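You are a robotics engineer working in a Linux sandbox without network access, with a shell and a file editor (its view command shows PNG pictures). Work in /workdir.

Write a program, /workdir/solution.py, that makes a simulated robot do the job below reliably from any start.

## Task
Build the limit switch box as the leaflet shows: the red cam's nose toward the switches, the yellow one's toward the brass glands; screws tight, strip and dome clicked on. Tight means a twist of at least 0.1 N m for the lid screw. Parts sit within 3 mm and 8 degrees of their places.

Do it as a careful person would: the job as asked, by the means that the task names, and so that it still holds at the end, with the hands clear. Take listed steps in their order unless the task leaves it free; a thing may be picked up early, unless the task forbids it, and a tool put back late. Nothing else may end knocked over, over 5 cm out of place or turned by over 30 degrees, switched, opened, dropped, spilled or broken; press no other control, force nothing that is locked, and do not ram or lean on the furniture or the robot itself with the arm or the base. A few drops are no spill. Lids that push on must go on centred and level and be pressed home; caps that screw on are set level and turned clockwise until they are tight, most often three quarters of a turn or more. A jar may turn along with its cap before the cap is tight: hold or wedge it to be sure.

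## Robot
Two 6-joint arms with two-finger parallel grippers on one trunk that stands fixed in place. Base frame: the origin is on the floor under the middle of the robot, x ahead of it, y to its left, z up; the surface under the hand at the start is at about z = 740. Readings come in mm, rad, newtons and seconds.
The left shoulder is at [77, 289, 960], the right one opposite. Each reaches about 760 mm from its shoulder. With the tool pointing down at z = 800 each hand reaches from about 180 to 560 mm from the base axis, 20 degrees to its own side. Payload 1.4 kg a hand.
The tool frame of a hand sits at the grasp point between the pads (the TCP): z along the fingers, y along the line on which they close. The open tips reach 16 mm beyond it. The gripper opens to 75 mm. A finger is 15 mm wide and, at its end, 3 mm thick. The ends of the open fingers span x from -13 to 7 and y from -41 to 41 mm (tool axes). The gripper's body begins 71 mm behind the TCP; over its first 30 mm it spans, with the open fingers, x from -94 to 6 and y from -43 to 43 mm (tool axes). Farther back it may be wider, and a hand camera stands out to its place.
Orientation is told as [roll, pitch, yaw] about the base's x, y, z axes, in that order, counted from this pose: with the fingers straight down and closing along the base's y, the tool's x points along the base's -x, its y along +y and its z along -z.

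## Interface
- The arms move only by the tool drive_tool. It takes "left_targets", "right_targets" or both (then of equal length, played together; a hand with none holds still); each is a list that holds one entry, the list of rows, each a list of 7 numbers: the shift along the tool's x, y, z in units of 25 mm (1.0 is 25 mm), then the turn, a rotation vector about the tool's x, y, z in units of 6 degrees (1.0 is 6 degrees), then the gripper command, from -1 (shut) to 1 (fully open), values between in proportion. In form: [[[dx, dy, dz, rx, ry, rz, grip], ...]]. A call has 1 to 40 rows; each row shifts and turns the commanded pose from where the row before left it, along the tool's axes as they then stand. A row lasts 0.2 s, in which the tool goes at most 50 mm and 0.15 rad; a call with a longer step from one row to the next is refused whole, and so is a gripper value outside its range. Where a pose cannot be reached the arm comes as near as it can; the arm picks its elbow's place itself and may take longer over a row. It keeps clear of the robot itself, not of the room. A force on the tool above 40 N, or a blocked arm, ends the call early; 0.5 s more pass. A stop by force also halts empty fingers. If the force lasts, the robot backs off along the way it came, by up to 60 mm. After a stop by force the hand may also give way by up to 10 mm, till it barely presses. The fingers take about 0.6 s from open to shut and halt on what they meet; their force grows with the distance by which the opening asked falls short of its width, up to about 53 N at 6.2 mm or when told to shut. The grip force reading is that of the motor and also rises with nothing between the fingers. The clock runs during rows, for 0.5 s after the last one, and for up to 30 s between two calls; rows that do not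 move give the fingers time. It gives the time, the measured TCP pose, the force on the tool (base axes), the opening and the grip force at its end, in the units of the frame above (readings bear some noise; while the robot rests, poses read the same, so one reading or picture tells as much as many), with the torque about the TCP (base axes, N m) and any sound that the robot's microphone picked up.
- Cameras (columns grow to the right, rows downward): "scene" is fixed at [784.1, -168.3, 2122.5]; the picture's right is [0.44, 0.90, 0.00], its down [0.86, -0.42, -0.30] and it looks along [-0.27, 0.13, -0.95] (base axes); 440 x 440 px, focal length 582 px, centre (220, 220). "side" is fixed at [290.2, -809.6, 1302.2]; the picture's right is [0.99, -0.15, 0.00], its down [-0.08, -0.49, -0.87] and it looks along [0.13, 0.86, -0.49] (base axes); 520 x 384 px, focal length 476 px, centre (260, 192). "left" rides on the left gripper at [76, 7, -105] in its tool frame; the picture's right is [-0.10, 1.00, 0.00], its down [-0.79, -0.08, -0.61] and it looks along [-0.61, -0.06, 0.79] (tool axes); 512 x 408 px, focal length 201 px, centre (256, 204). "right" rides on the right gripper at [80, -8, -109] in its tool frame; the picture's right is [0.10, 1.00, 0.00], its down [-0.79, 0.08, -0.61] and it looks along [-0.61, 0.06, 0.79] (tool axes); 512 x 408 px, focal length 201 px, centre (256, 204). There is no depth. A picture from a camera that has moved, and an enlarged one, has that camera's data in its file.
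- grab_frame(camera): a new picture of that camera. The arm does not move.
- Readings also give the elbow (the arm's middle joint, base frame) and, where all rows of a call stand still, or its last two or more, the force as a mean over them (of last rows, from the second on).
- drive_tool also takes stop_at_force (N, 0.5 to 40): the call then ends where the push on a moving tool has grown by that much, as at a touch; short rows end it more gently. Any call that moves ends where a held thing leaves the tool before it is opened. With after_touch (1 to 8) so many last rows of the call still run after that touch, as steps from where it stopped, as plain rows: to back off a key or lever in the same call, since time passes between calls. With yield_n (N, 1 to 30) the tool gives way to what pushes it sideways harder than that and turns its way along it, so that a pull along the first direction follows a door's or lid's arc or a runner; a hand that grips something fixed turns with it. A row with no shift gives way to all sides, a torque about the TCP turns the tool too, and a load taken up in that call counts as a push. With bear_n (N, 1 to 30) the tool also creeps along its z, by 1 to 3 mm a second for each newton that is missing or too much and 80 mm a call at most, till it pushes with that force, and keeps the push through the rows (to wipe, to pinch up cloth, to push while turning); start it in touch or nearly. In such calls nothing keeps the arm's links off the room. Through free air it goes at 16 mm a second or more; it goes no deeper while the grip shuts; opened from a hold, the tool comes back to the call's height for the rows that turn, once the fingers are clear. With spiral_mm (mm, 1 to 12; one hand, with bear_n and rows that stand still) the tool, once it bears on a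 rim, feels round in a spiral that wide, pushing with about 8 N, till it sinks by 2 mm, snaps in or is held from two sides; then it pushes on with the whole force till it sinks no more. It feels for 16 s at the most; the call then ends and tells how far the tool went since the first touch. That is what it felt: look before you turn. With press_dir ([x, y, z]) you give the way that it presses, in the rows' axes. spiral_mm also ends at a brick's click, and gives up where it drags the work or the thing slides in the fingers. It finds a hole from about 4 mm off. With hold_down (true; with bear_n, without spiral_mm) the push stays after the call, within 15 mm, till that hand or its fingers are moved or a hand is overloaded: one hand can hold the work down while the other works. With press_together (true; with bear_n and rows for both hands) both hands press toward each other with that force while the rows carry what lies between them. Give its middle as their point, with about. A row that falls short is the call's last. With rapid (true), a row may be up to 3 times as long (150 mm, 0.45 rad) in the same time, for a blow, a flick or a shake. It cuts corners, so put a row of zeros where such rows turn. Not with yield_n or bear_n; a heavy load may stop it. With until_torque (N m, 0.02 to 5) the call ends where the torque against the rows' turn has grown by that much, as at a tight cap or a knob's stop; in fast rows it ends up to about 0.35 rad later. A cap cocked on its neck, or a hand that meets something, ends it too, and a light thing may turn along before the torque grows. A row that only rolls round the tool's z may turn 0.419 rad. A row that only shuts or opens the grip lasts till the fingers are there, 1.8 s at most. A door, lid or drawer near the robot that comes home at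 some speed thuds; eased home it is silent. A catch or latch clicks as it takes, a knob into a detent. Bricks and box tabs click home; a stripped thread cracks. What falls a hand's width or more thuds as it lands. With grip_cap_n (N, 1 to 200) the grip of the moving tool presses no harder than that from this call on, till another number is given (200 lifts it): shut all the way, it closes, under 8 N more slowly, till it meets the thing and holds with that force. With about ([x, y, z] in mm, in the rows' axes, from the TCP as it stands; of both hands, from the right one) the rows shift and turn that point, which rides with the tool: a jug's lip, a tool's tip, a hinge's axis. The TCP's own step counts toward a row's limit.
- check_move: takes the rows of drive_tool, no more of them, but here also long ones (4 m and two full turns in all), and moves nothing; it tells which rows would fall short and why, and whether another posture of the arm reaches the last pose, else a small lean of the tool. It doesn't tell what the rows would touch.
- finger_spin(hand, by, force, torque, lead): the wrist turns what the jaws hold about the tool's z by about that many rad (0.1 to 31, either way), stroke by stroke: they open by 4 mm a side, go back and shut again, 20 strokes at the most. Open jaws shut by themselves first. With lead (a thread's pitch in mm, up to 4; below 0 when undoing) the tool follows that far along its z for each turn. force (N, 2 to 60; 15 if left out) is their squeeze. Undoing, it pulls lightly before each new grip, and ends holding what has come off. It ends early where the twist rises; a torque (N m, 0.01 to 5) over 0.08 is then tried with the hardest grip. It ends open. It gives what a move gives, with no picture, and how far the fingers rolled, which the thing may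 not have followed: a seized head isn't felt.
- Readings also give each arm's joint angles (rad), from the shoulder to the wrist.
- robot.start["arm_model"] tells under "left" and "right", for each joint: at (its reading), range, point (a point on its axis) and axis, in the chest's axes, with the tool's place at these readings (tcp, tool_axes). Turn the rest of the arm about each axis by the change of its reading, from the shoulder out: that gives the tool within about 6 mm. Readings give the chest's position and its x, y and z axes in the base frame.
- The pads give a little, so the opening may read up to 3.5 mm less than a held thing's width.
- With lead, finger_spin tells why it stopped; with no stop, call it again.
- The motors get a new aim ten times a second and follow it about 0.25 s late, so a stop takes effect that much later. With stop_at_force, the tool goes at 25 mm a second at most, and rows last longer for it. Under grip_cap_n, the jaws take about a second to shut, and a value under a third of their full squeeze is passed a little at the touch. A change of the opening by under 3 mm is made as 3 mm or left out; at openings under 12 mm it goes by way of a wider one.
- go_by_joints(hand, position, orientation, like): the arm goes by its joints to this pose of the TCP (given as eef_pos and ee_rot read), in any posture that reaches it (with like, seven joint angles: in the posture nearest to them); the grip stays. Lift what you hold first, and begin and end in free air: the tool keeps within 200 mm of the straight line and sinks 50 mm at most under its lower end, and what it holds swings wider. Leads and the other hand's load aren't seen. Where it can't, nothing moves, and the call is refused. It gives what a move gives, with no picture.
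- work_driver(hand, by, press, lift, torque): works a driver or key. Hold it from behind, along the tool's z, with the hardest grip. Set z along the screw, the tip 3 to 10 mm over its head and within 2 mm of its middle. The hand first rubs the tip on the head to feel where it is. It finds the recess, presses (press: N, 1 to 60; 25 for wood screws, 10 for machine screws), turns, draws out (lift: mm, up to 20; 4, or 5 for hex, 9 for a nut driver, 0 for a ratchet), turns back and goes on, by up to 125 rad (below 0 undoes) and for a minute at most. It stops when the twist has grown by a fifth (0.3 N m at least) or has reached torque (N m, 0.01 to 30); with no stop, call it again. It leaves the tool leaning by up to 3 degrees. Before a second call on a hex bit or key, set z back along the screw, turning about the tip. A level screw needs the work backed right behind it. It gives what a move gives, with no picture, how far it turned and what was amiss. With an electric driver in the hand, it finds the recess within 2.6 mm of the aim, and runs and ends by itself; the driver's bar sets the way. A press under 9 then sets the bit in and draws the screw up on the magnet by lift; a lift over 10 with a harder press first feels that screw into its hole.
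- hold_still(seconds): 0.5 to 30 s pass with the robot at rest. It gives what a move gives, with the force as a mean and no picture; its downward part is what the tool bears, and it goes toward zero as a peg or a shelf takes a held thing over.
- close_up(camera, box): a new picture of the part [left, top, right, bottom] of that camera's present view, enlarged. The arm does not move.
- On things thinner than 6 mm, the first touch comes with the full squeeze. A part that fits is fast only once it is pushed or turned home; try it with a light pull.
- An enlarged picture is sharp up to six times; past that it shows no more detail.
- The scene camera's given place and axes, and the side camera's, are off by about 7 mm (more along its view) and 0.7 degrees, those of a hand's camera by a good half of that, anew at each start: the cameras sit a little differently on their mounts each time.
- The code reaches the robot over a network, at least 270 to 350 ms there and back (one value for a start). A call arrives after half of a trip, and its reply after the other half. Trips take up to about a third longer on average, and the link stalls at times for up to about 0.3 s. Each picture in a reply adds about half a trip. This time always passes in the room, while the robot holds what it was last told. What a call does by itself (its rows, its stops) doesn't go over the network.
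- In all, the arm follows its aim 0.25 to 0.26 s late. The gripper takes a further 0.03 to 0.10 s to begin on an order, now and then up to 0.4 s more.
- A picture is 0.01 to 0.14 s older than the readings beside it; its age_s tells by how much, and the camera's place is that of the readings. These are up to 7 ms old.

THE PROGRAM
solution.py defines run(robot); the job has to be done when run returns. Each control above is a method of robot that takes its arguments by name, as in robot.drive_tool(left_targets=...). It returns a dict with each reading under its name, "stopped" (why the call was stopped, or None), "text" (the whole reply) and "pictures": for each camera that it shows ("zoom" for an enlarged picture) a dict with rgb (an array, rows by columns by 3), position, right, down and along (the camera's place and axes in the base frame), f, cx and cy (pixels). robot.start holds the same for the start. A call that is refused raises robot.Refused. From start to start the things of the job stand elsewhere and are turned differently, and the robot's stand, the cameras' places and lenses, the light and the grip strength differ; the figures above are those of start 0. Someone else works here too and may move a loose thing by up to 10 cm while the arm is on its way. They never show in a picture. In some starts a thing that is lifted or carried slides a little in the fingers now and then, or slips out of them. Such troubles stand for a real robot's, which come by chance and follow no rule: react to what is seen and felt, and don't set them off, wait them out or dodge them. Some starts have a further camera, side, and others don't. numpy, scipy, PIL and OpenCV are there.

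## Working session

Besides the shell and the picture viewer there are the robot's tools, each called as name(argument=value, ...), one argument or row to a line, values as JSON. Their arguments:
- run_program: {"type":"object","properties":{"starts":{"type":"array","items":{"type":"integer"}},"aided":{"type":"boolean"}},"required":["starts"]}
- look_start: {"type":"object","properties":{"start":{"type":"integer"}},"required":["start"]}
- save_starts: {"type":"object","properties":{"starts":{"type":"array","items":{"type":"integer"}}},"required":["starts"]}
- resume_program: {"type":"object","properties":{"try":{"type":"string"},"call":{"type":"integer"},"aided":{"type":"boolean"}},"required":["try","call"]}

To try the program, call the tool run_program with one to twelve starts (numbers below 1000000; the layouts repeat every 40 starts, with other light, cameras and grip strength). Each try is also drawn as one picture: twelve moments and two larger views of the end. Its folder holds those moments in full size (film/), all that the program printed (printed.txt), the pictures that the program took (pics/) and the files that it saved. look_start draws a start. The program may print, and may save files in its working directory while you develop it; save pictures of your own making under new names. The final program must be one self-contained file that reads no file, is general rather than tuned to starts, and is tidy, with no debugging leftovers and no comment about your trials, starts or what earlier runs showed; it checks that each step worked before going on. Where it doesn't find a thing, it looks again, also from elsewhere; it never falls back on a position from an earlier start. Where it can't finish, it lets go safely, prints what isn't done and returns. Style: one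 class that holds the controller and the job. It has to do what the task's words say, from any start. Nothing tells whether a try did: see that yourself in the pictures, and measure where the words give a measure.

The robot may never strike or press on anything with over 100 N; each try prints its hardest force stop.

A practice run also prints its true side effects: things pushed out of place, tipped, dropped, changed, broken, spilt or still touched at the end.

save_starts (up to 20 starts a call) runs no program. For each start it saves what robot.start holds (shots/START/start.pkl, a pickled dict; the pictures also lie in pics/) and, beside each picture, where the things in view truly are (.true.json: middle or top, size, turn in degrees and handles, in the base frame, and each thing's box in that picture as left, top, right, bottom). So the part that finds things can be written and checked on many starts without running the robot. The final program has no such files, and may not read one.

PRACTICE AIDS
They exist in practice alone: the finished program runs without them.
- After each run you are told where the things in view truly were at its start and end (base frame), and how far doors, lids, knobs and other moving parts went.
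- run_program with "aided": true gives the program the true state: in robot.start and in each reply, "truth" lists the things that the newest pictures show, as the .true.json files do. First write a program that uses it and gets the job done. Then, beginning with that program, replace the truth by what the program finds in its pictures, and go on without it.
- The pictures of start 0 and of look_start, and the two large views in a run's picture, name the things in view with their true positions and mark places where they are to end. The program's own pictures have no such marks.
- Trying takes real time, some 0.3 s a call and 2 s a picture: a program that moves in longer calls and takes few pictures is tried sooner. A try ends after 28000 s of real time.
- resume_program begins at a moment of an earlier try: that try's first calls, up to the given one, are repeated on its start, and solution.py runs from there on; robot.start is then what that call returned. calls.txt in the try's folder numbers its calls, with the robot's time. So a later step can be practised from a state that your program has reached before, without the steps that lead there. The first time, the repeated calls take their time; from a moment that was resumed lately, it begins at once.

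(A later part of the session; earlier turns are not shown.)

```bash
cd /workdir; cat src/c_search.py src/e_space.py src/e_tfind.py
```

```text
# ---------------------------------------------------------------- searching a picture for a shape
# A colour is a range each of log(red / green), log(blue / green), and log brightness over the picture's median.

COLOURS = dict(table=((-0.07, 0.01), (-0.21, -0.11), (-0.7, 0.4)), plate=((-0.3, -0.14), (0.12, 0.33), (-1, 1)),
               blue=((-0.6, -0.15), (0.38, 1), (-2, 2)), red=((0.5, 3), (-0.3, 0.3), (-3, 3)),
               yellow=((-0.02, 0.35), (-3, -0.7), (-1, 2)), brass=((0.06, 0.3), (-0.8, -0.33), (-1, 1)),
               green=((-2, -0.35), (-0.9, -0.1), (-2, 2)), orange=((0.4, 1.2), (-2, -0.4), (-1, 1)),
               white=((-0.06, 0.06), (-0.07, 0.06), (0.2, 3)), grey=((-0.06, 0.04), (-0.06, 0.07), (-1, 1)),
               black=((-0.08, 0.06), (-0.05, 0.13), (-3, -0.35)), glass=((-0.14, -0.08), (-0.05, 0.05), (-0.3, 0.5)))


def looking_at(view, point, radius, scale):
    """The view as a camera aimed at the point would give it, with scale pixels to the mm there."""
    eye, axes = view['camera'][:3, 3], view['camera'][:3, :3]
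    R = swing(axes[:, 2], point - eye) @ axes
    f, half = scale * np.linalg.norm(point - eye), int(radius * scale)
    lens = lambda focal, c: np.array([[focal, 0, c[0]], [0, focal, c[1]], [0, 0, 1]])
    warp = lens(view['f'], view['centre']) @ axes.T @ R @ np.linalg.inv(lens(f, (half, half)))
    frame, flags = (2 * half + 1,) * 2, cv2.INTER_LINEAR | cv2.WARP_INVERSE_MAP
    rgb = cv2.GaussianBlur(view['rgb'], (0, 0), max(0.35 * view['f'] / f, 0.3))
    rgb = cv2.warpPerspective(rgb, warp, frame, flags=flags, borderMode=cv2.BORDER_REPLICATE)
    aimed = make_view(dict(rgb=rgb, f=f, cx=half + 0.5, cy=half + 0.5), pose(R, eye))
    shown = cv2.warpPerspective(np.ones(view['rgb'].shape[:2], np.float32), warp, frame, flags=flags)
    return dict(aimed, blockers=view['blockers'], tint=view['tint'], shown=shown)


def edge_maps(view):
    """For eight directions, how clearly an edge with that normal runs near each pixel."""
    grey = view['image'].mean(2, keepdims=True)
    layers = np.dstack([grey, 1.2 * (view['image'] - grey)])
    gx, gy = (cv2.Sobel(layers, cv2.CV_32F, *order) / 4 for order in ((1, 0), (0, 1)))
    xx, xy, yy = (gx * gx).sum(2), (gx * gy).sum(2), (gy * gy).sum(2)
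    maps = []
    for a in np.arange(8) * np.pi / 8:
        across = float(np.cos(a) ** 2) * xx + float(np.sin(2 * a)) * xy + float(np.sin(a) ** 2) * yy
        clear = np.maximum(across - 6 * (xx + yy - across), 0)
        near = cv2.blur(cv2.dilate(clear / (clear + 0.12 ** 2), np.ones((3, 3))), (3, 3)) * view['shown']
        maps.append(near - 0.6 * cv2.blur(near, (17, 17)))
    return maps


def likeness(view, colour):
    """How well each pixel has this colour, from 0 to 1."""
    if 'hues' not in view:
        red, green, blue = cv2.split(cv2.GaussianBlur(view['image'], (0, 0), 0.8))
        view['hues'] = red - green - view['tint'][0], blue - green - view['tint'][1], green - view['tint'][2]
    off = 0
    for hue, (low, high), soft in zip(view['hues'], COLOURS[colour], (0.03, 0.03, 0.08)):
        off = off + (np.maximum(np.maximum(low - hue, hue - high), 0) / (soft + 0.15 * min(abs(low), abs(high)))) ** 2
    return np.exp(-0.5 * off)


def search(model, guesses, view, reach, keep=5):
    """Slides the model at each guessed pose over the picture, up to reach mm; gives the best poses."""
    middle = model['point'].mean(0)
    radius = np.linalg.norm(model['point'] - middle, axis=1).max()
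    scale = 34 / radius
    centre = np.mean([apply(X, middle) for X in guesses], 0)
    aimed = looking_at(view, centre, reach + 1.7 * radius, scale)
    span, eye = int(reach * scale), view['camera'][:3, 3]
    colours, paint = np.unique(model['colour'], return_inverse=True)
    maps = np.array(edge_maps(aimed) + [likeness(aimed, colour) * aimed['shown'] for colour in colours], np.float32)
    windows = np.lib.stride_tricks.sliding_window_view(maps, (2 * span + 1,) * 2, (1, 2))
    found = []
    for X in guesses:
        index = visible_edges(model, X, aimed, 110)[0]
        if len(index) < 10:
            continue
        points = apply(X, model['point'][index])
        pixels = project(aimed, points)
        along = project(aimed, points + 0.1 * model['tangent'][index] @ X[:3, :3].T) - pixels
        layer = np.round(np.arctan2(along[:, 0], -along[:, 1]) * 8 / np.pi).astype(int) % 8
        spots = visible_spots(model, X, aimed, 40)
        pixels = np.vstack([pixels, project(aimed, apply(X, model['spot'][spots]))])
        u, v = np.clip(np.round(pixels).astype(int) - span, 0, windows.shape[1] - 1).T
        weight = np.r_[model['weight'][index] / model['weight'][index].sum(), np.full(len(spots), 0.4) / max(len(spots), 1)]
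        score = np.tensordot(weight.astype(np.float32), windows[np.r_[layer, 8 + paint[spots]], v, u], 1)
        shift = np.array(np.unravel_index(score.argmax(), score.shape))[::-1] - span
        here = apply(X, middle)
        there = eye + unit(rays(aimed, project(aimed, here) + shift)) * np.linalg.norm(here - eye)
        found.append((score.max(), pose(at=eye) @ pose(swing(here - eye, there - eye)) @ pose(at=-eye) @ X))
    best = []
    for _, X in sorted(found, key=lambda pair: -pair[0]):
        if all(np.abs(gap(X, Y) / ([0.15 * radius] * 3 + [0.25] * 3)).max() > 1 for Y in best):
            best.append(X)
            if len(best) == keep:
                break
    return best


def best_fit(model, guesses, views, reach, fine=0.2, prior=None, hops=8):
    """The best fit from several guesses. It is then jolted, in case it has caught on neighbouring edges."""
    def rough(X, far):
        X, score, H = fit_pose(model, X, views, far, 2.5 * fine, prior, 200)
        strain = gap(X, prior[0]) @ prior[1] @ gap(X, prior[0]) if prior else 0
        return X, score - 0.004 * strain, H

    X, score, H = max((rough(X, reach) for X in guesses), key=lambda fit: fit[1])
    dice = np.random.default_rng(0)
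    levers = np.r_[1, 1, 1, np.full(3, np.sqrt(np.var(model['point'], 0).sum()))]
    for hop in range(hops if score > 0 else 0):
        firm, ways = np.linalg.eigh(H / np.outer(levers, levers))
        jolt = ways @ (dice.normal(size=6) / np.sqrt(firm / firm[-1] + 0.04)) / levers * reach / 5
        X, score, H = max((X, score, H), rough(nudged(X, jolt), reach * 0.6), key=lambda fit: fit[1])
    return fit_pose(model, X, views, 5 * fine, fine, prior)


def visible_spots(model, X, view, limit=200):
    """Indices of the model's coloured spots that the view shows."""
    eye = apply(inverse(X), view['camera'][:3, 3])
    index = np.flatnonzero((unit(eye - model['spot']) * model['facing']).sum(1) > 0.2)
    index = index[in_frame(view, project(view, apply(X, model['spot'][index])))]
    index = index[::len(index) // (2 * limit) + 1]
    faces = np.vstack([model['faces'], apply(inverse(X), view['blockers'])])
    return index[~hidden(model['spot'][index], faces, eye)]


def colour_match(model, X, view):
    """The share of the model's visible spots that have their colour in the view."""
    index = visible_spots(model, X, view)
    u, v = np.round(project(view, apply(X, model['spot'][index]))).astype(int).T
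    colours = model['colour'][index]
    return sum(likeness(view, colour)[v, u][colours == colour].sum() for colour in set(colours)) / max(len(index), 1)


# ---------------------------------------------------------------- keeping clear
# An obstacle is a pose and its blocks. What moves is a set of balls: rows of centre and radius.

WIDE = 75.0     # the gripper's full opening
FAR = 40.0      # clearances are told up to this
MARGIN = 20.0   # the clearance kept on longer moves
HOVER = 72.0    # how far above a part on the table such a move ends
REGRIP = 4.0    # the cost of putting a part down to take it anew
BATCH = 600     # the most poses that are checked at once
PAD_POINTS = [(0, 6), (0, 4), (0, 2), (3, 4), (3.5, 2.5), (-3, 4)]     # across the pad, and from its end
PARKED = np.array([1.1, 0.1, 1.45, 1.4, 0, 0])
ANYTHING = np.array([block(400, 900, 700, 1020, x=830), block(400, 900, 700, 880, x=500)])
LOW_THINGS = np.array([block(400, 900, 700, 788, x=500), *[block(200, 200, 700, 870, 890, s * 640) for s in BOTH]])
TRUNK = np.array([block(125, 440, 785, 855, x=38), post(50, 855, 1700, x=-35),
                  *[post(55, 855, 1010, 60, s * 289) for s in BOTH]])
GUARD = 7.0     # how far the robot's own guard keeps an arm from the rest of the robot
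GUARDED = TRUNK + GUARD * np.array([0, 0, 0, 0, 0, 1, 1])


def distance(blocks, points):
    """Signed distance from each point to the nearest of the blocks."""
    def beyond(a, b):
        return np.hypot(np.maximum(a, 0), np.maximum(b, 0)) + np.minimum(np.maximum(a, b), 0)

    d = np.abs(points[..., None, :] - blocks[:, :3]) - blocks[:, 3:6]
    return beyond(beyond(d[..., 0], d[..., 1]) - blocks[:, 6], d[..., 2]).min(-1)


def bounds(blocks):
    half = blocks[:, 3:6] + blocks[:, 6:] * [1, 1, 0]
    return (blocks[:, :3] - half).min(0), (blocks[:, :3] + half).max(0)


def clearance(balls, obstacles, floor=TABLE):
    """For each set of balls, the least gap to the floor and the obstacles."""
    centres, radii = balls[..., :3], balls[..., 3]
    room = np.minimum((centres[..., 2] - radii).min(1) - floor, FAR)
    low_end, high_end = centres - radii[..., None] - FAR, centres + radii[..., None] + FAR
    for X, blocks in obstacles:
        low, high = bounds(blocks)
        middle, half = apply(X, (low + high) / 2), np.abs(X[:3, :3]) @ (high - low) / 2
        sets, which = np.nonzero(low_end[..., 2] < middle[2] + half[2])
        near = ((low_end[sets, which] < middle + half) & (high_end[sets, which] > middle - half)).all(1)
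        sets, which = sets[near], which[near]
        np.minimum.at(room, sets, distance(blocks, apply(inverse(X), centres[sets, which])) - radii[sets, which])
    return room


def between(balls, others):
    """For each set of balls, the least gap to the other balls."""
    a, b = balls[..., :, None, :].astype(np.float32), others[..., None, :, :].astype(np.float32)
    apart = np.sqrt(sum((a[..., k] - b[..., k]) ** 2 for k in range(3)))
    return (apart - a[..., 3] - b[..., 3]).min((-1, -2))


def carried(X, balls):
    """Balls that ride on each of the poses X."""
    centres = balls[:, :3] @ np.swapaxes(X[..., :3, :3], -1, -2) + X[..., None, :3, 3]
    return np.concatenate([centres, np.broadcast_to(balls[:, 3:], centres.shape[:-1] + (1,))], -1)


def filling(blocks):
    """Balls that roughly fill the blocks."""
    balls = []
    for row in blocks:
        half = row[3:6] + row[6] * np.array([1, 1, 0])
        radius = np.clip(half.min(), 4, 16)
        steps = [np.linspace(-h, h, int(np.ceil(h / radius)) + 1) for h in np.maximum(half - radius, 0)]
        centres = np.stack(np.meshgrid(*steps), -1).reshape(-1, 3) + row[:3]
        balls.append(np.c_[centres, np.full(len(centres), radius)])
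    return np.vstack(balls)


GRIPPER = np.array([*[(x, y, -82, 17) for x in (-80, -56, -32, -8) for y in (-30, 0, 30)],
                    (-87, 0, -100, 28), (20, 0, -122, 18), (50, 0, -120, 18), (85, 0, -115, 32),
                    *[(-44, 0, z, 38) for z in (-110, -140, -170)]], float)


@functools.lru_cache(64)
def hand_balls(opening):
    """The hand in the tool's frame; the last ones are the gripper's body and the camera."""
    balls = []
    for z, back, inner, outer, count in [(14.8, -7.8, 0, 2.4, 4), (11, -11, 0, 3.2, 5), (6, -16, 0.4, 4.2, 5),
                                         (0, -22, 1, 5.4, 6), (-8, -32, 1.6, 7.4, 7), (-18, -44, 1, 12, 5),
                                         (-30, -60, 1, 18, 5), (-45, -94, 2, 25, 5), (-60, -94, 0, 26, 5)]:
        radius = (outer - inner) / 2
        balls += [(x, s * (opening + outer + inner) / 2, z, radius)
                  for x in np.linspace(back + radius, 6.5 - radius, count) for s in BOTH]
    return np.vstack([balls, GRIPPER])


def rough_hand(opening):
    """The hand in fewer and larger balls."""
    finger = [(-3, 7, 11), (-12, -12, 19), (-16, -44, 25), (-48, -42, 23), (-78, -56, 22)]
    return np.vstack([[(x, s * (opening / 2 + radius / 4), z, radius) for x, z, radius in finger for s in BOTH], GRIPPER])


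def straddles(name, tools, widths):
    """Which of the tool's poses in a part's frame leave the fingers clear of it, a little wider than these widths."""
    fits = np.zeros(len(tools), bool)
    for width in set(widths):
        for these in np.array_split(np.flatnonzero(widths == width), (widths == width).sum() // BATCH + 1):
            balls = carried(tools[these], hand_balls(width + 3))
            fits[these] = clearance(balls, [(np.eye(4), KINDS[name]['blocks'])], -np.inf) > 0.2
    return fits


@functools.cache
def holds(name, askew=False):
    """The ways to hold a kind of part: the tool's poses in the part's frame, the part's width there, and a cost.

    Askew holds are not square to its faces. They will do to fetch it out of a tight spot.
    """
    if askew:
        dice, count = np.random.default_rng(0), 40000 // len(KINDS[name]['twins'])
        index, skews = dice.integers(len(holds(name)[0]), size=count), dice.uniform(-0.45, 0.45, (3, count))
        skews *= dice.uniform(0.3, 1, count)
        tools, widths, costs = (column[index] for column in holds(name))
        turns = axis_turns(0, skews[0]) @ axis_turns(1, skews[1]) @ axis_turns(2, skews[2])
        tools, widths = tools @ pose(turns, 12 * UP) @ pose(at=-12 * UP), np.round(widths)
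        costs = costs + 30 * (skews[0] ** 2 + skews[2] ** 2)
        for _ in range(4):
            widths += 3 * ~straddles(name, tools, widths)
    else:
        ways = []
        for centre, line, width, cost in KINDS[name]['grips']:
            across = unit(cross(line, UP if abs(line[2]) < 0.9 else np.array([1.0, 0, 0])))
            for side, turn, (aside, depth) in itertools.product(BOTH, range(0, 360, 15), PAD_POINTS):
                along = rot(line * np.radians(turn)) @ across
                R = np.c_[cross(side * line, along), side * line, along]
                ways.append((pose(R, centre - R @ [aside, 0, 16 - depth]), width,
                             cost + 0.07 * (6 - depth) ** 2 + 0.02 * aside ** 2))
        tools, widths, costs = (np.array(column) for column in zip(*ways))
    fits = straddles(name, tools, widths)
    return tools[fits], widths[fits], costs[fits]


def driver_hold(tilt):
    """The tool's pose on the driver's sides, tilted from its axis so that the camera is on the side of the tip."""
    R = rot_y(tilt) @ rot_x(180)
    return pose(R, np.interp(tilt, [30, 40, 50, 55], [150, 144, 132, 129]) * UP - 8 * R[:, 2])


def leaning(G):
    """By how many degrees a screw at G in the tool's frame points away from the camera's side."""
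    return np.degrees(np.arctan2(G[..., 0, 2], -G[..., 2, 2]))


def leant(G, lean):
    """A screw's pose G, swung about its head to this lean."""
    head = pose(at=apply(G, HEAD * UP))
    return head @ pose(axis_turns(1, np.radians(leaning(G) - lean))) @ inverse(head) @ G


def upward(tools):
    """Straight up from each tool, but slanting away from the robot's shelf where that is near."""
    return unit(UP + np.clip((230 - tools[..., :1, 3]) / 70, 0, 0.8) * [1, 0, 0])


def way_out(tools):
    """The way that is nearest to upward for each tool, with the fingers moving in their own plane."""
    up, line = upward(tools), tools[..., :3, 1]
    return unit(up - (up * line).sum(-1, keepdims=True) * line)


def drawn_back(tool, by, name):
    """The tool drawn back from a thing: upward, but endwise from the driver, which stands higher than the fingers."""
    return shifted(tool, by * (-1.4 * tool[:3, 2] if name == 'driver' else way_out(tool)))


def link_balls(arm, q):
    """Tool poses for the true joint angles q, and balls round wrist, forearm and upper arm."""
    X, chain = forward(arm, q)
    shoulder, elbow, pitch, wrist = np.moveaxis(chain, -2, 0)
    motor = (axis_turns(2, q[..., 0]) @ axis_turns(1, q[..., 1:4].sum(-1) - np.pi))[..., :, 0]
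    forearm = (axis_turns(2, q[..., 0]) @ axis_turns(1, q[..., 1:3].sum(-1)))[..., :, 2] * arm['fore'] * np.cos(arm['bend'])
    centres = [wrist + 70 * motor, wrist + 35 * motor] + [pitch - t * forearm for t in (0, 0.25, 0.5, 0.75, 1)]
    centres += [shoulder + t * (elbow - shoulder) for t in (1, 0.75, 0.5)]
    radii = np.broadcast_to(np.array([45, 45, 50, 44, 55, 62, 62, 66, 45, 45])[:, None], q.shape[:-1] + (10, 1))
    return X, np.concatenate([np.stack(centres, -2), radii], -1)


def shortest_way(nodes, length, is_free):
    """The shortest chain of free straight steps from the first node to the second, or None."""
    cost, checked = length(nodes[:, None] - nodes) + 20, set()
    for _ in range(150):
        before = dijkstra(cost, indices=0, return_predecessors=True)[1]
        if before[1] < 0:
            break
        way = [1]
        while way[-1]:
            way.append(before[way[-1]])
        for a, b in zip(way, way[1:]):
            if (a, b) not in checked and not is_free(nodes[a], nodes[b]):
                cost[a, b] = cost[b, a] = np.inf
                break
            checked.add((a, b))
        else:
            return nodes[way[::-1]]
    return None


# ---------------------------------------------------------------- finding things on the table

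SMALL = 50.0     # things of a lesser radius may lie any way up
BOX_FITS = 0.35  # the share of its edges that a fit of the box must find


def sampled(image, pixels):
    return cv2.remap(image, pixels.astype(np.float32), None, cv2.INTER_LINEAR)


def table_tint(view):
    """How far this camera's picture of the table is off the table's usual colour."""
    red, green, blue = view['image'].reshape(-1, 3).T
    off = np.c_[red - green, blue - green] - np.mean(COLOURS['table'][:2], 1)
    tint = np.zeros(2)
    for spread_ in (0.1, 0.06, 0.04):
        weight = np.exp(-0.5 * (((off - tint) / [spread_, 1.5 * spread_]) ** 2).sum(1)) * (green > np.median(green) - 0.3)
        tint = weight @ off / (weight.sum() + 1e-3 * len(weight))
    return tint


def resting(name, R, place):
    """The pose of a thing that lies on the table turned by R, with its middle over this place."""
    model = model_of(name)
    return pose(R, [*(place - R @ model['middle'])[:2], TABLE - (model['point'] @ R[2]).min()])


def standing(X):
    """The pose X, set level on the table."""
    return pose(rot_z(heading(X)), [*X[:2, 3], TABLE])


def unspun(name, X, like):
    """A round thing's pose X, spun about its own axis till it is turned most like the rotation like."""
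    return pose(swing(like[:3, 2], X[:3, 2]) @ like[:3, :3], X[:3, 3]) if len(KINDS[name]['twins']) > 4 else X


def leads(name, view, centre, reach):
    """Places within reach of the centre where the view shows a patch of this kind's colour and size."""
    model, colour = model_of(name), KINDS[name]['colour']
    spots = apply(resting(name, KINDS[name]['rests'][0], centre), model['spot'][model['colour'] == colour])
    extent = np.sqrt(np.var(spots, 0).sum())
    pitch = extent / 5
    steps = np.arange(-reach - 3 * extent, reach + 3 * extent, pitch)
    grid = np.stack(np.broadcast_arrays(*np.meshgrid(centre[0] + steps, centre[1] + steps), spots[:, 2].mean() + 6), -1)
    blur = 0.4 * pitch * view['f'] / np.linalg.norm(centre - view['camera'][:3, 3])

    def level(like):
        return sampled(cv2.GaussianBlur(like, (0, 0), blur), project(view, grid))

    like = level(likeness(view, colour))
    heat = cv2.GaussianBlur(like, (0, 0), 2.5) - 0.8 * cv2.GaussianBlur(like, (0, 0), 7)
    if model['radius'] < SMALL:
        band = np.abs(np.hypot(*np.mgrid[-12:13, -12:13]) - 10) < 2
        ground = level(np.maximum(likeness(view, 'table'), likeness(view, 'plate')))
        heat *= cv2.filter2D(ground, -1, band / band.sum()) ** 3
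    peak = (heat == cv2.dilate(heat, np.ones((9, 9)))) & (heat > 0.04) & (np.abs(grid - centre)[..., :2].max(-1) < reach)
    return list(zip(heat[peak], grid[peak]))


def judge(name, X, views):
    """How well a pose fits the views.

    First its quality, about 1 for a good fit: the share of its edges and colours that are found.
    Then its evidence, for choosing between poses of one thing: how much of the pictures it explains.
    """
    model, marks = model_of(name), []
    for view in views:
        match = match_edges(model, X, view, 3 * model['fine'], 250)
        if match:
            points = apply(X, model['point'][match['index']])
            found = edge_errors(match, points, 1.5 * model['fine'])[3]
            along = model['tangent'][match['index']] @ X[:3, :3].T
            length = match['weight'] * np.linalg.norm(cross(along, unit(points - view['camera'][:3, 3])), axis=1)
            length *= model['spacing'] * match['stride'] / (10 * model['radius'])
            shown = in_sight(view, apply(X, model['point'][::len(model['point']) // 60])).mean()
            colours = 0.3 * colour_match(model, X, view)
            marks.append((found @ length / length.sum() + colours, (found - 0.4) @ length + colours * shown, shown))
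    if not marks:
        return 0.0, -1.0
    quality, evidence, shown = np.array(marks).T
    return quality @ shown / (shown.sum() + 1e-6) * min(1.0, 0.4 + shown.max()), evidence.sum() / len(views)


def recognise(name, view, place, reach):
    """The best fit in one view of a thing that lies about this place: its evidence and pose."""
    model, best = model_of(name), (-1.0, None)
    small = model['radius'] < SMALL
    for number, rest in enumerate(KINDS[name]['rests']):
        round_ = len(KINDS[name]['twins']) > 4 and abs(rest[2, 2]) > 0.99
        guesses = [resting(name, rot_z(turn) @ rest, place) for turn in range(0, 1 if round_ else 360, 15 if small else 10)]
        level = apply(guesses[0], model['middle'])[2]
        for X in search(model, guesses, view, reach, 3 if small else 6):
            R = rot_z(heading(X @ pose(rest.T))) @ rest
            X = resting(name, R, on_level(view, project(view, apply(X, model['middle'])), level))
            prior = X, firmness([30, 30, 6], [12, 12, 30] if small else [2, 2, 20])
            X = fit_pose(model, X, [view], 0.2 * model['radius'], 2 * model['fine'], prior, 150)[0]
            best = max(best, (judge(name, X, [view])[1] - 0.04 * (number > 0), X), key=lambda fit: fit[0])
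    return best


def sweep(name, views, taken):
    """Finds a large flat thing that stands about square to the robot: its colour ends at its outline."""
    rim, pitch = shape(KINDS[name]['bodies'][:1], 20)['point'], 8
    inward = 14 * unit(rim.mean(0) - rim)
    grid = np.stack(np.meshgrid(np.arange(100.0, 1050, pitch), np.arange(-750.0, 750, pitch), TABLE), -1)[:, :, 0]
    likes = [cv2.GaussianBlur(likeness(view, KINDS[name]['colour']), (0, 0), 2) - 0.5 for view in views]
    free = ~taken(grid.reshape(-1, 3) + 4 * UP).reshape(grid.shape[:2])

    @functools.cache
    def mosaic(height):
        seen = np.array([sampled(like, project(view, grid + height * UP)) for like, view in zip(likes, views)])
        return seen.sum(0) / np.maximum((seen != 0).sum(0), 1)

    def total(points):
        return sum(np.roll(mosaic(10 * round(z / 10)), (-round(y / pitch), -round(x / pitch)), (0, 1)) for x, y, z in points)

    turns = [rot_z(turn) for turn in range(-24, 25, 4)]
    scores = np.array([(total((rim + inward) @ R.T) - total((rim - inward) @ R.T)) * free for R in turns]) / len(rim)
    turn, row, column = np.unravel_index(scores.argmax(), scores.shape)
    X = pose(turns[turn], grid[row, column])
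    return scores.max(), fit_pose(model_of(name), X, views, 12, 2, (X, firmness([10, 10, 1], [0.3, 0.3, 3])), 150)[0]


def table_edge(views, places):
    """The line before all the places at which the dark floor gives way to the table, as a pose whose x leads onto it."""
    pitch = 8
    grid = np.stack(np.meshgrid(np.arange(0.0, 560, pitch), np.arange(-600.0, 600, pitch), TABLE), -1)[:, :, 0]
    rises = np.zeros(grid.shape[:2], np.float32)
    for view in views:
        light = sampled(cv2.GaussianBlur(view['image'][..., 0], (0, 0), 2), project(view, grid))
        light[~in_sight(view, grid.reshape(-1, 3)).reshape(light.shape)] = np.nan
        rises[:, 2:-2] = np.fmax(rises[:, 2:-2], np.minimum(light[:, 4:] - light[:, :-4], 0.4))
    edges = [pose(rot_z(turn), (x, 0, TABLE)) for x in range(0, 480, pitch) for turn in range(-24, 25)]
    line = np.outer(np.arange(-560.0, 560, pitch), [0, 1, 0])

    def rise(edge):
        fallen = apply(inverse(edge), places)[:, 0] < 0
        return sampled(rises, (apply(edge, line) - grid[0, 0])[None, :, :2] / pitch).mean() - fallen.sum()

    return max(edges, key=rise)


def track(model, X, firm, view, reach):
    """Finds a thing anew in a view, within reach mm of where it was. Returns its pose, score and firmness."""
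    guesses = [X] + search(model, [X], view, reach, 1)
    X, score, H = best_fit(model, guesses, [view], min(reach, 0.2 * model['radius']), model['fine'], (X, firm), 4)
    return X, score, firm + H / 4


def swung_screw(G, view):
    """A screw's pose G in the fingers, swung about its head till it fits the view."""
    model, tool = model_of('screw'), view['tool']

    def fit(X):
        X = fit_pose(model, X, [view], 2, model['fine'], (X, firmness([1, 0.5, 1], [2, 4, 2], tool[:3, :3], HEAD * X[:3, 2])))[0]
        lean = leaning(inverse(tool) @ X)
        return sum(judge('screw', X, [view])) - min(0.01 * abs(lean - leaning(G)), 0.1), lean

    return leant(G, max(fit(tool @ leant(G, leaning(G) + turn)) for turn in range(-119, 120, 7))[1])


def swung_driver(X, views):
    """Fits of the driver that are swung about its grip from X. Its body looks much the same in all of them."""
    guesses = [X @ pose(rot_y(turn), 150 * UP) @ pose(at=-150 * UP) for turn in np.linspace(-3, 3, 9)]
    return [fit_pose(model_of('driver'), guess, views, 1, prior=(guess, firmness(2, 1.5)))[0] for guess in guesses]


def identify(name, X, views):
    """Which way a thing lies, about where X puts it. Returns the quality, pose and firmness of the best fit."""
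    model, fits = model_of(name), []
    place, about_middle = apply(X, model['middle']), pose(at=model['middle'])
    guesses = [X] + [recognise(name, view, place, 0.5 * model['radius'] + 8)[1] for view in views]
    guesses = [Y @ about_middle @ pose(turn) @ inverse(about_middle)
               for Y in guesses if Y is not None for turn in KINDS[name]['likes']]
    for number, Y in enumerate(guesses):
        if all(size(gap(Y @ twin, earlier), 40) > 8 for earlier in guesses[:number] for twin in KINDS[name]['twins']):
            firm, marks = firmness(6, 15), []
            for view in (*views, views[0]):
                Y, _, firm = track(model, Y, loosened(firm, 1.5, 0.7), view, 9)
                marks.append(judge(name, Y, [view]))
            quality, evidence = np.array(marks[1:]).T
            fits.append((evidence.mean() - 0.03 * (Y[2, 2] < 0.7), quality.min(), Y, firm))
    return max(fits, key=lambda fit: fit[0])[1:]
```

```bash
cd /workdir; grep -n "layout" src/*.py dev/pm*.py | cut -c1-150; awk 'length>126 && !/self\.note\(/ {print FILENAME": "$0}' src/*.py; sed -n 1,119p src/d_models.py | grep -n "#\|\"\"\"" 
```

```text
src/a_geometry.py:211:def shape(bodies, spacing, layout=None):
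src/a_geometry.py:217:    index, t = layout = layout or spread(length, int(length.sum() / spacing))
src/a_geometry.py:228:    return dict(faces=faces, point=a + t * (b - a), tangent=unit(b - a), n1=n1, n2=n2, layout=layout,
dev/pm.py:21:            Q=dict(P); Q[k]+=0.01; D.append((shape(build(Q),spacing,M['layout'])['point']-M['point'])/0.01)
dev/pm.py:25:            M=shape(build(P),spacing,M['layout'])
src/d_models.py:             *[mark(rect(2.4, 2, -9.55, y), 7, 'black', at=pose(rot_z(turn) @ rot_y(90))) for y in places for turn in (0, 180)]]
src/d_models.py:               *[mark(rect(28.3, 10, 0, 21), 44.5, 'white', at=pose(rot_z(turn) @ rot_x(90)), weight=2.0) for turn in (0, 180)]]
src/d_models.py:                 [block(62.2, 44.2, 0, 43, corner=12.6), block(87.6, 11, 0, 5.2, corner=5), post(27.5, 43, 53), post(21.8, 53, 57)],
src/e_tfind.py:         X = fit_pose(model, X, [view], 2, model['fine'], (X, firmness([1, 0.5, 1], [2, 4, 2], tool[:3, :3], HEAD * X[:3, 2])))[0]
src/f_robot.py:         self.drive(hand, motor_joints(arm, shifted(path, circling(np.r_[np.full(count, sway), 2 * 0.85 ** np.arange(calm), 0])))[0])
src/f_robot.py:         """Balls round hand and arm at these motor angles: as they truly lie, and as the robot's own guard takes them to lie."""
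src/f_robot.py:             return np.min([measure(hand, q) - np.minimum((rooms - 2 + 0.2 * away).min(1), MARGIN) for measure, rooms in needs], 0)
src/h_survey.py:         self.edge = table_edge([self.facing(view) for view, *_ in cells], [thing['X'][:3, 3] for thing in self.things.values()])
src/i_plan.py:         cost = (cost + 14 * step['click'] * (1 + at[:, 2, 2]) + 10 * np.maximum(0.65 - eye_level, 0) ** 2).reshape(len(seats), -1)
src/i_plan.py:         """The best next move of a part: to its seat, or to a spot where it can be taken better; or else away from this site."""
src/i_plan.py:             return dict(cost=cost, hand=hand, tool=tool, width=width, twin=inverse(X) @ picks[hand][1][k], askew=askew, **goal)
src/i_plan.py:         spot = np.array([(x, y, 0, 0) for x in range(-99, 100, 9) for y in range(-99, 100, 9) if np.hypot(x, y) < radius + 12], float)
src/i_plan.py:         costs = costs + self.trouble(hand, np.array(puts) @ inverse(self.load['G']), self.load['width'] + 9, (0, HOVER), [name])
src/i_plan.py:         costs = [min(self.pick_costs(hand, name, self.settled(name), slice(1, None, 3))[0].min() for hand in HANDS) for name in near]
src/j_handle.py:                         min(0.2 * model['radius'], 6), model['fine'], (taken, firmness([5, 0.7, 5], [2, 12, 2], *grasp)), 3)[0]
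src/j_handle.py:         if not sunk and other > max(quality + 0.07 * (model['radius'] < SMALL) + 0.04 * bit_shows, KINDS[kind_]['least'] - 0.1):
src/j_handle.py:                 view, most = self.facing(self.look(hand, middle, 210 + 20 * attempt), self.fitted()), 50 if attempt < 2 else 180
src/j_handle.py:                 guesses = search(model, [before @ pose(rot_z(turn)) for turn in range(-most, most, 10)], view, 120 + 20 * attempt, 4)
src/j_handle.py:                 guesses = [standing(pose(X[:3, :3], on_level(view, project(view, apply(X, 50 * UP)), TABLE + 50))) for X in guesses]
src/j_handle.py:             if self.load['slid'] and np.isinf(self.trouble(hand, self.over(seat, 1)[None], self.load['width'] + 7, [0], [name])[0]):
src/k_screw.py:             cost = ((tilt - 30) / 14) ** 2 + self.trouble(hand, np.array([tool, shifted(tool, 50 * UP)]), WIDE, (0, 45), ['driver']).max()
src/k_screw.py:             if cost < best['cost'] and np.isfinite(self.trouble(hand, drawn_back(tool, HOVER, 'driver')[None], WIDE, [0], ['driver'])[0]):
src/k_screw.py:         rests = np.array([pose(rot_z(turn) @ rot_y(tilt) @ DOWN, (x, y, LID_TOP + 6 * np.sin(np.radians(abs(tilt))))) @ pose(at=-16 * UP)
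src/k_screw.py:                           for x in (-45, 45) for y in (-22, 0, 22) for tilt in range(-45, 46, 15) for turn in range(0, 360, 20)])
3:# ---------------------------------------------------------------- what things look like
4:# Each thing stands upright on z = 0 in its own frame. The base's frame has the shaft on its z axis,
5:# the pins toward -x and the glands toward -y.
45:    """The square hole has its wider mouth below."""
85:    """The tip is at z = 0, and the bar that sets its way lies along x."""
104:    """The two fingers in the tool's frame."""
114:    """Ways to pinch a part: the point between the pads, the line on which they close, its width there, and a cost."""
```

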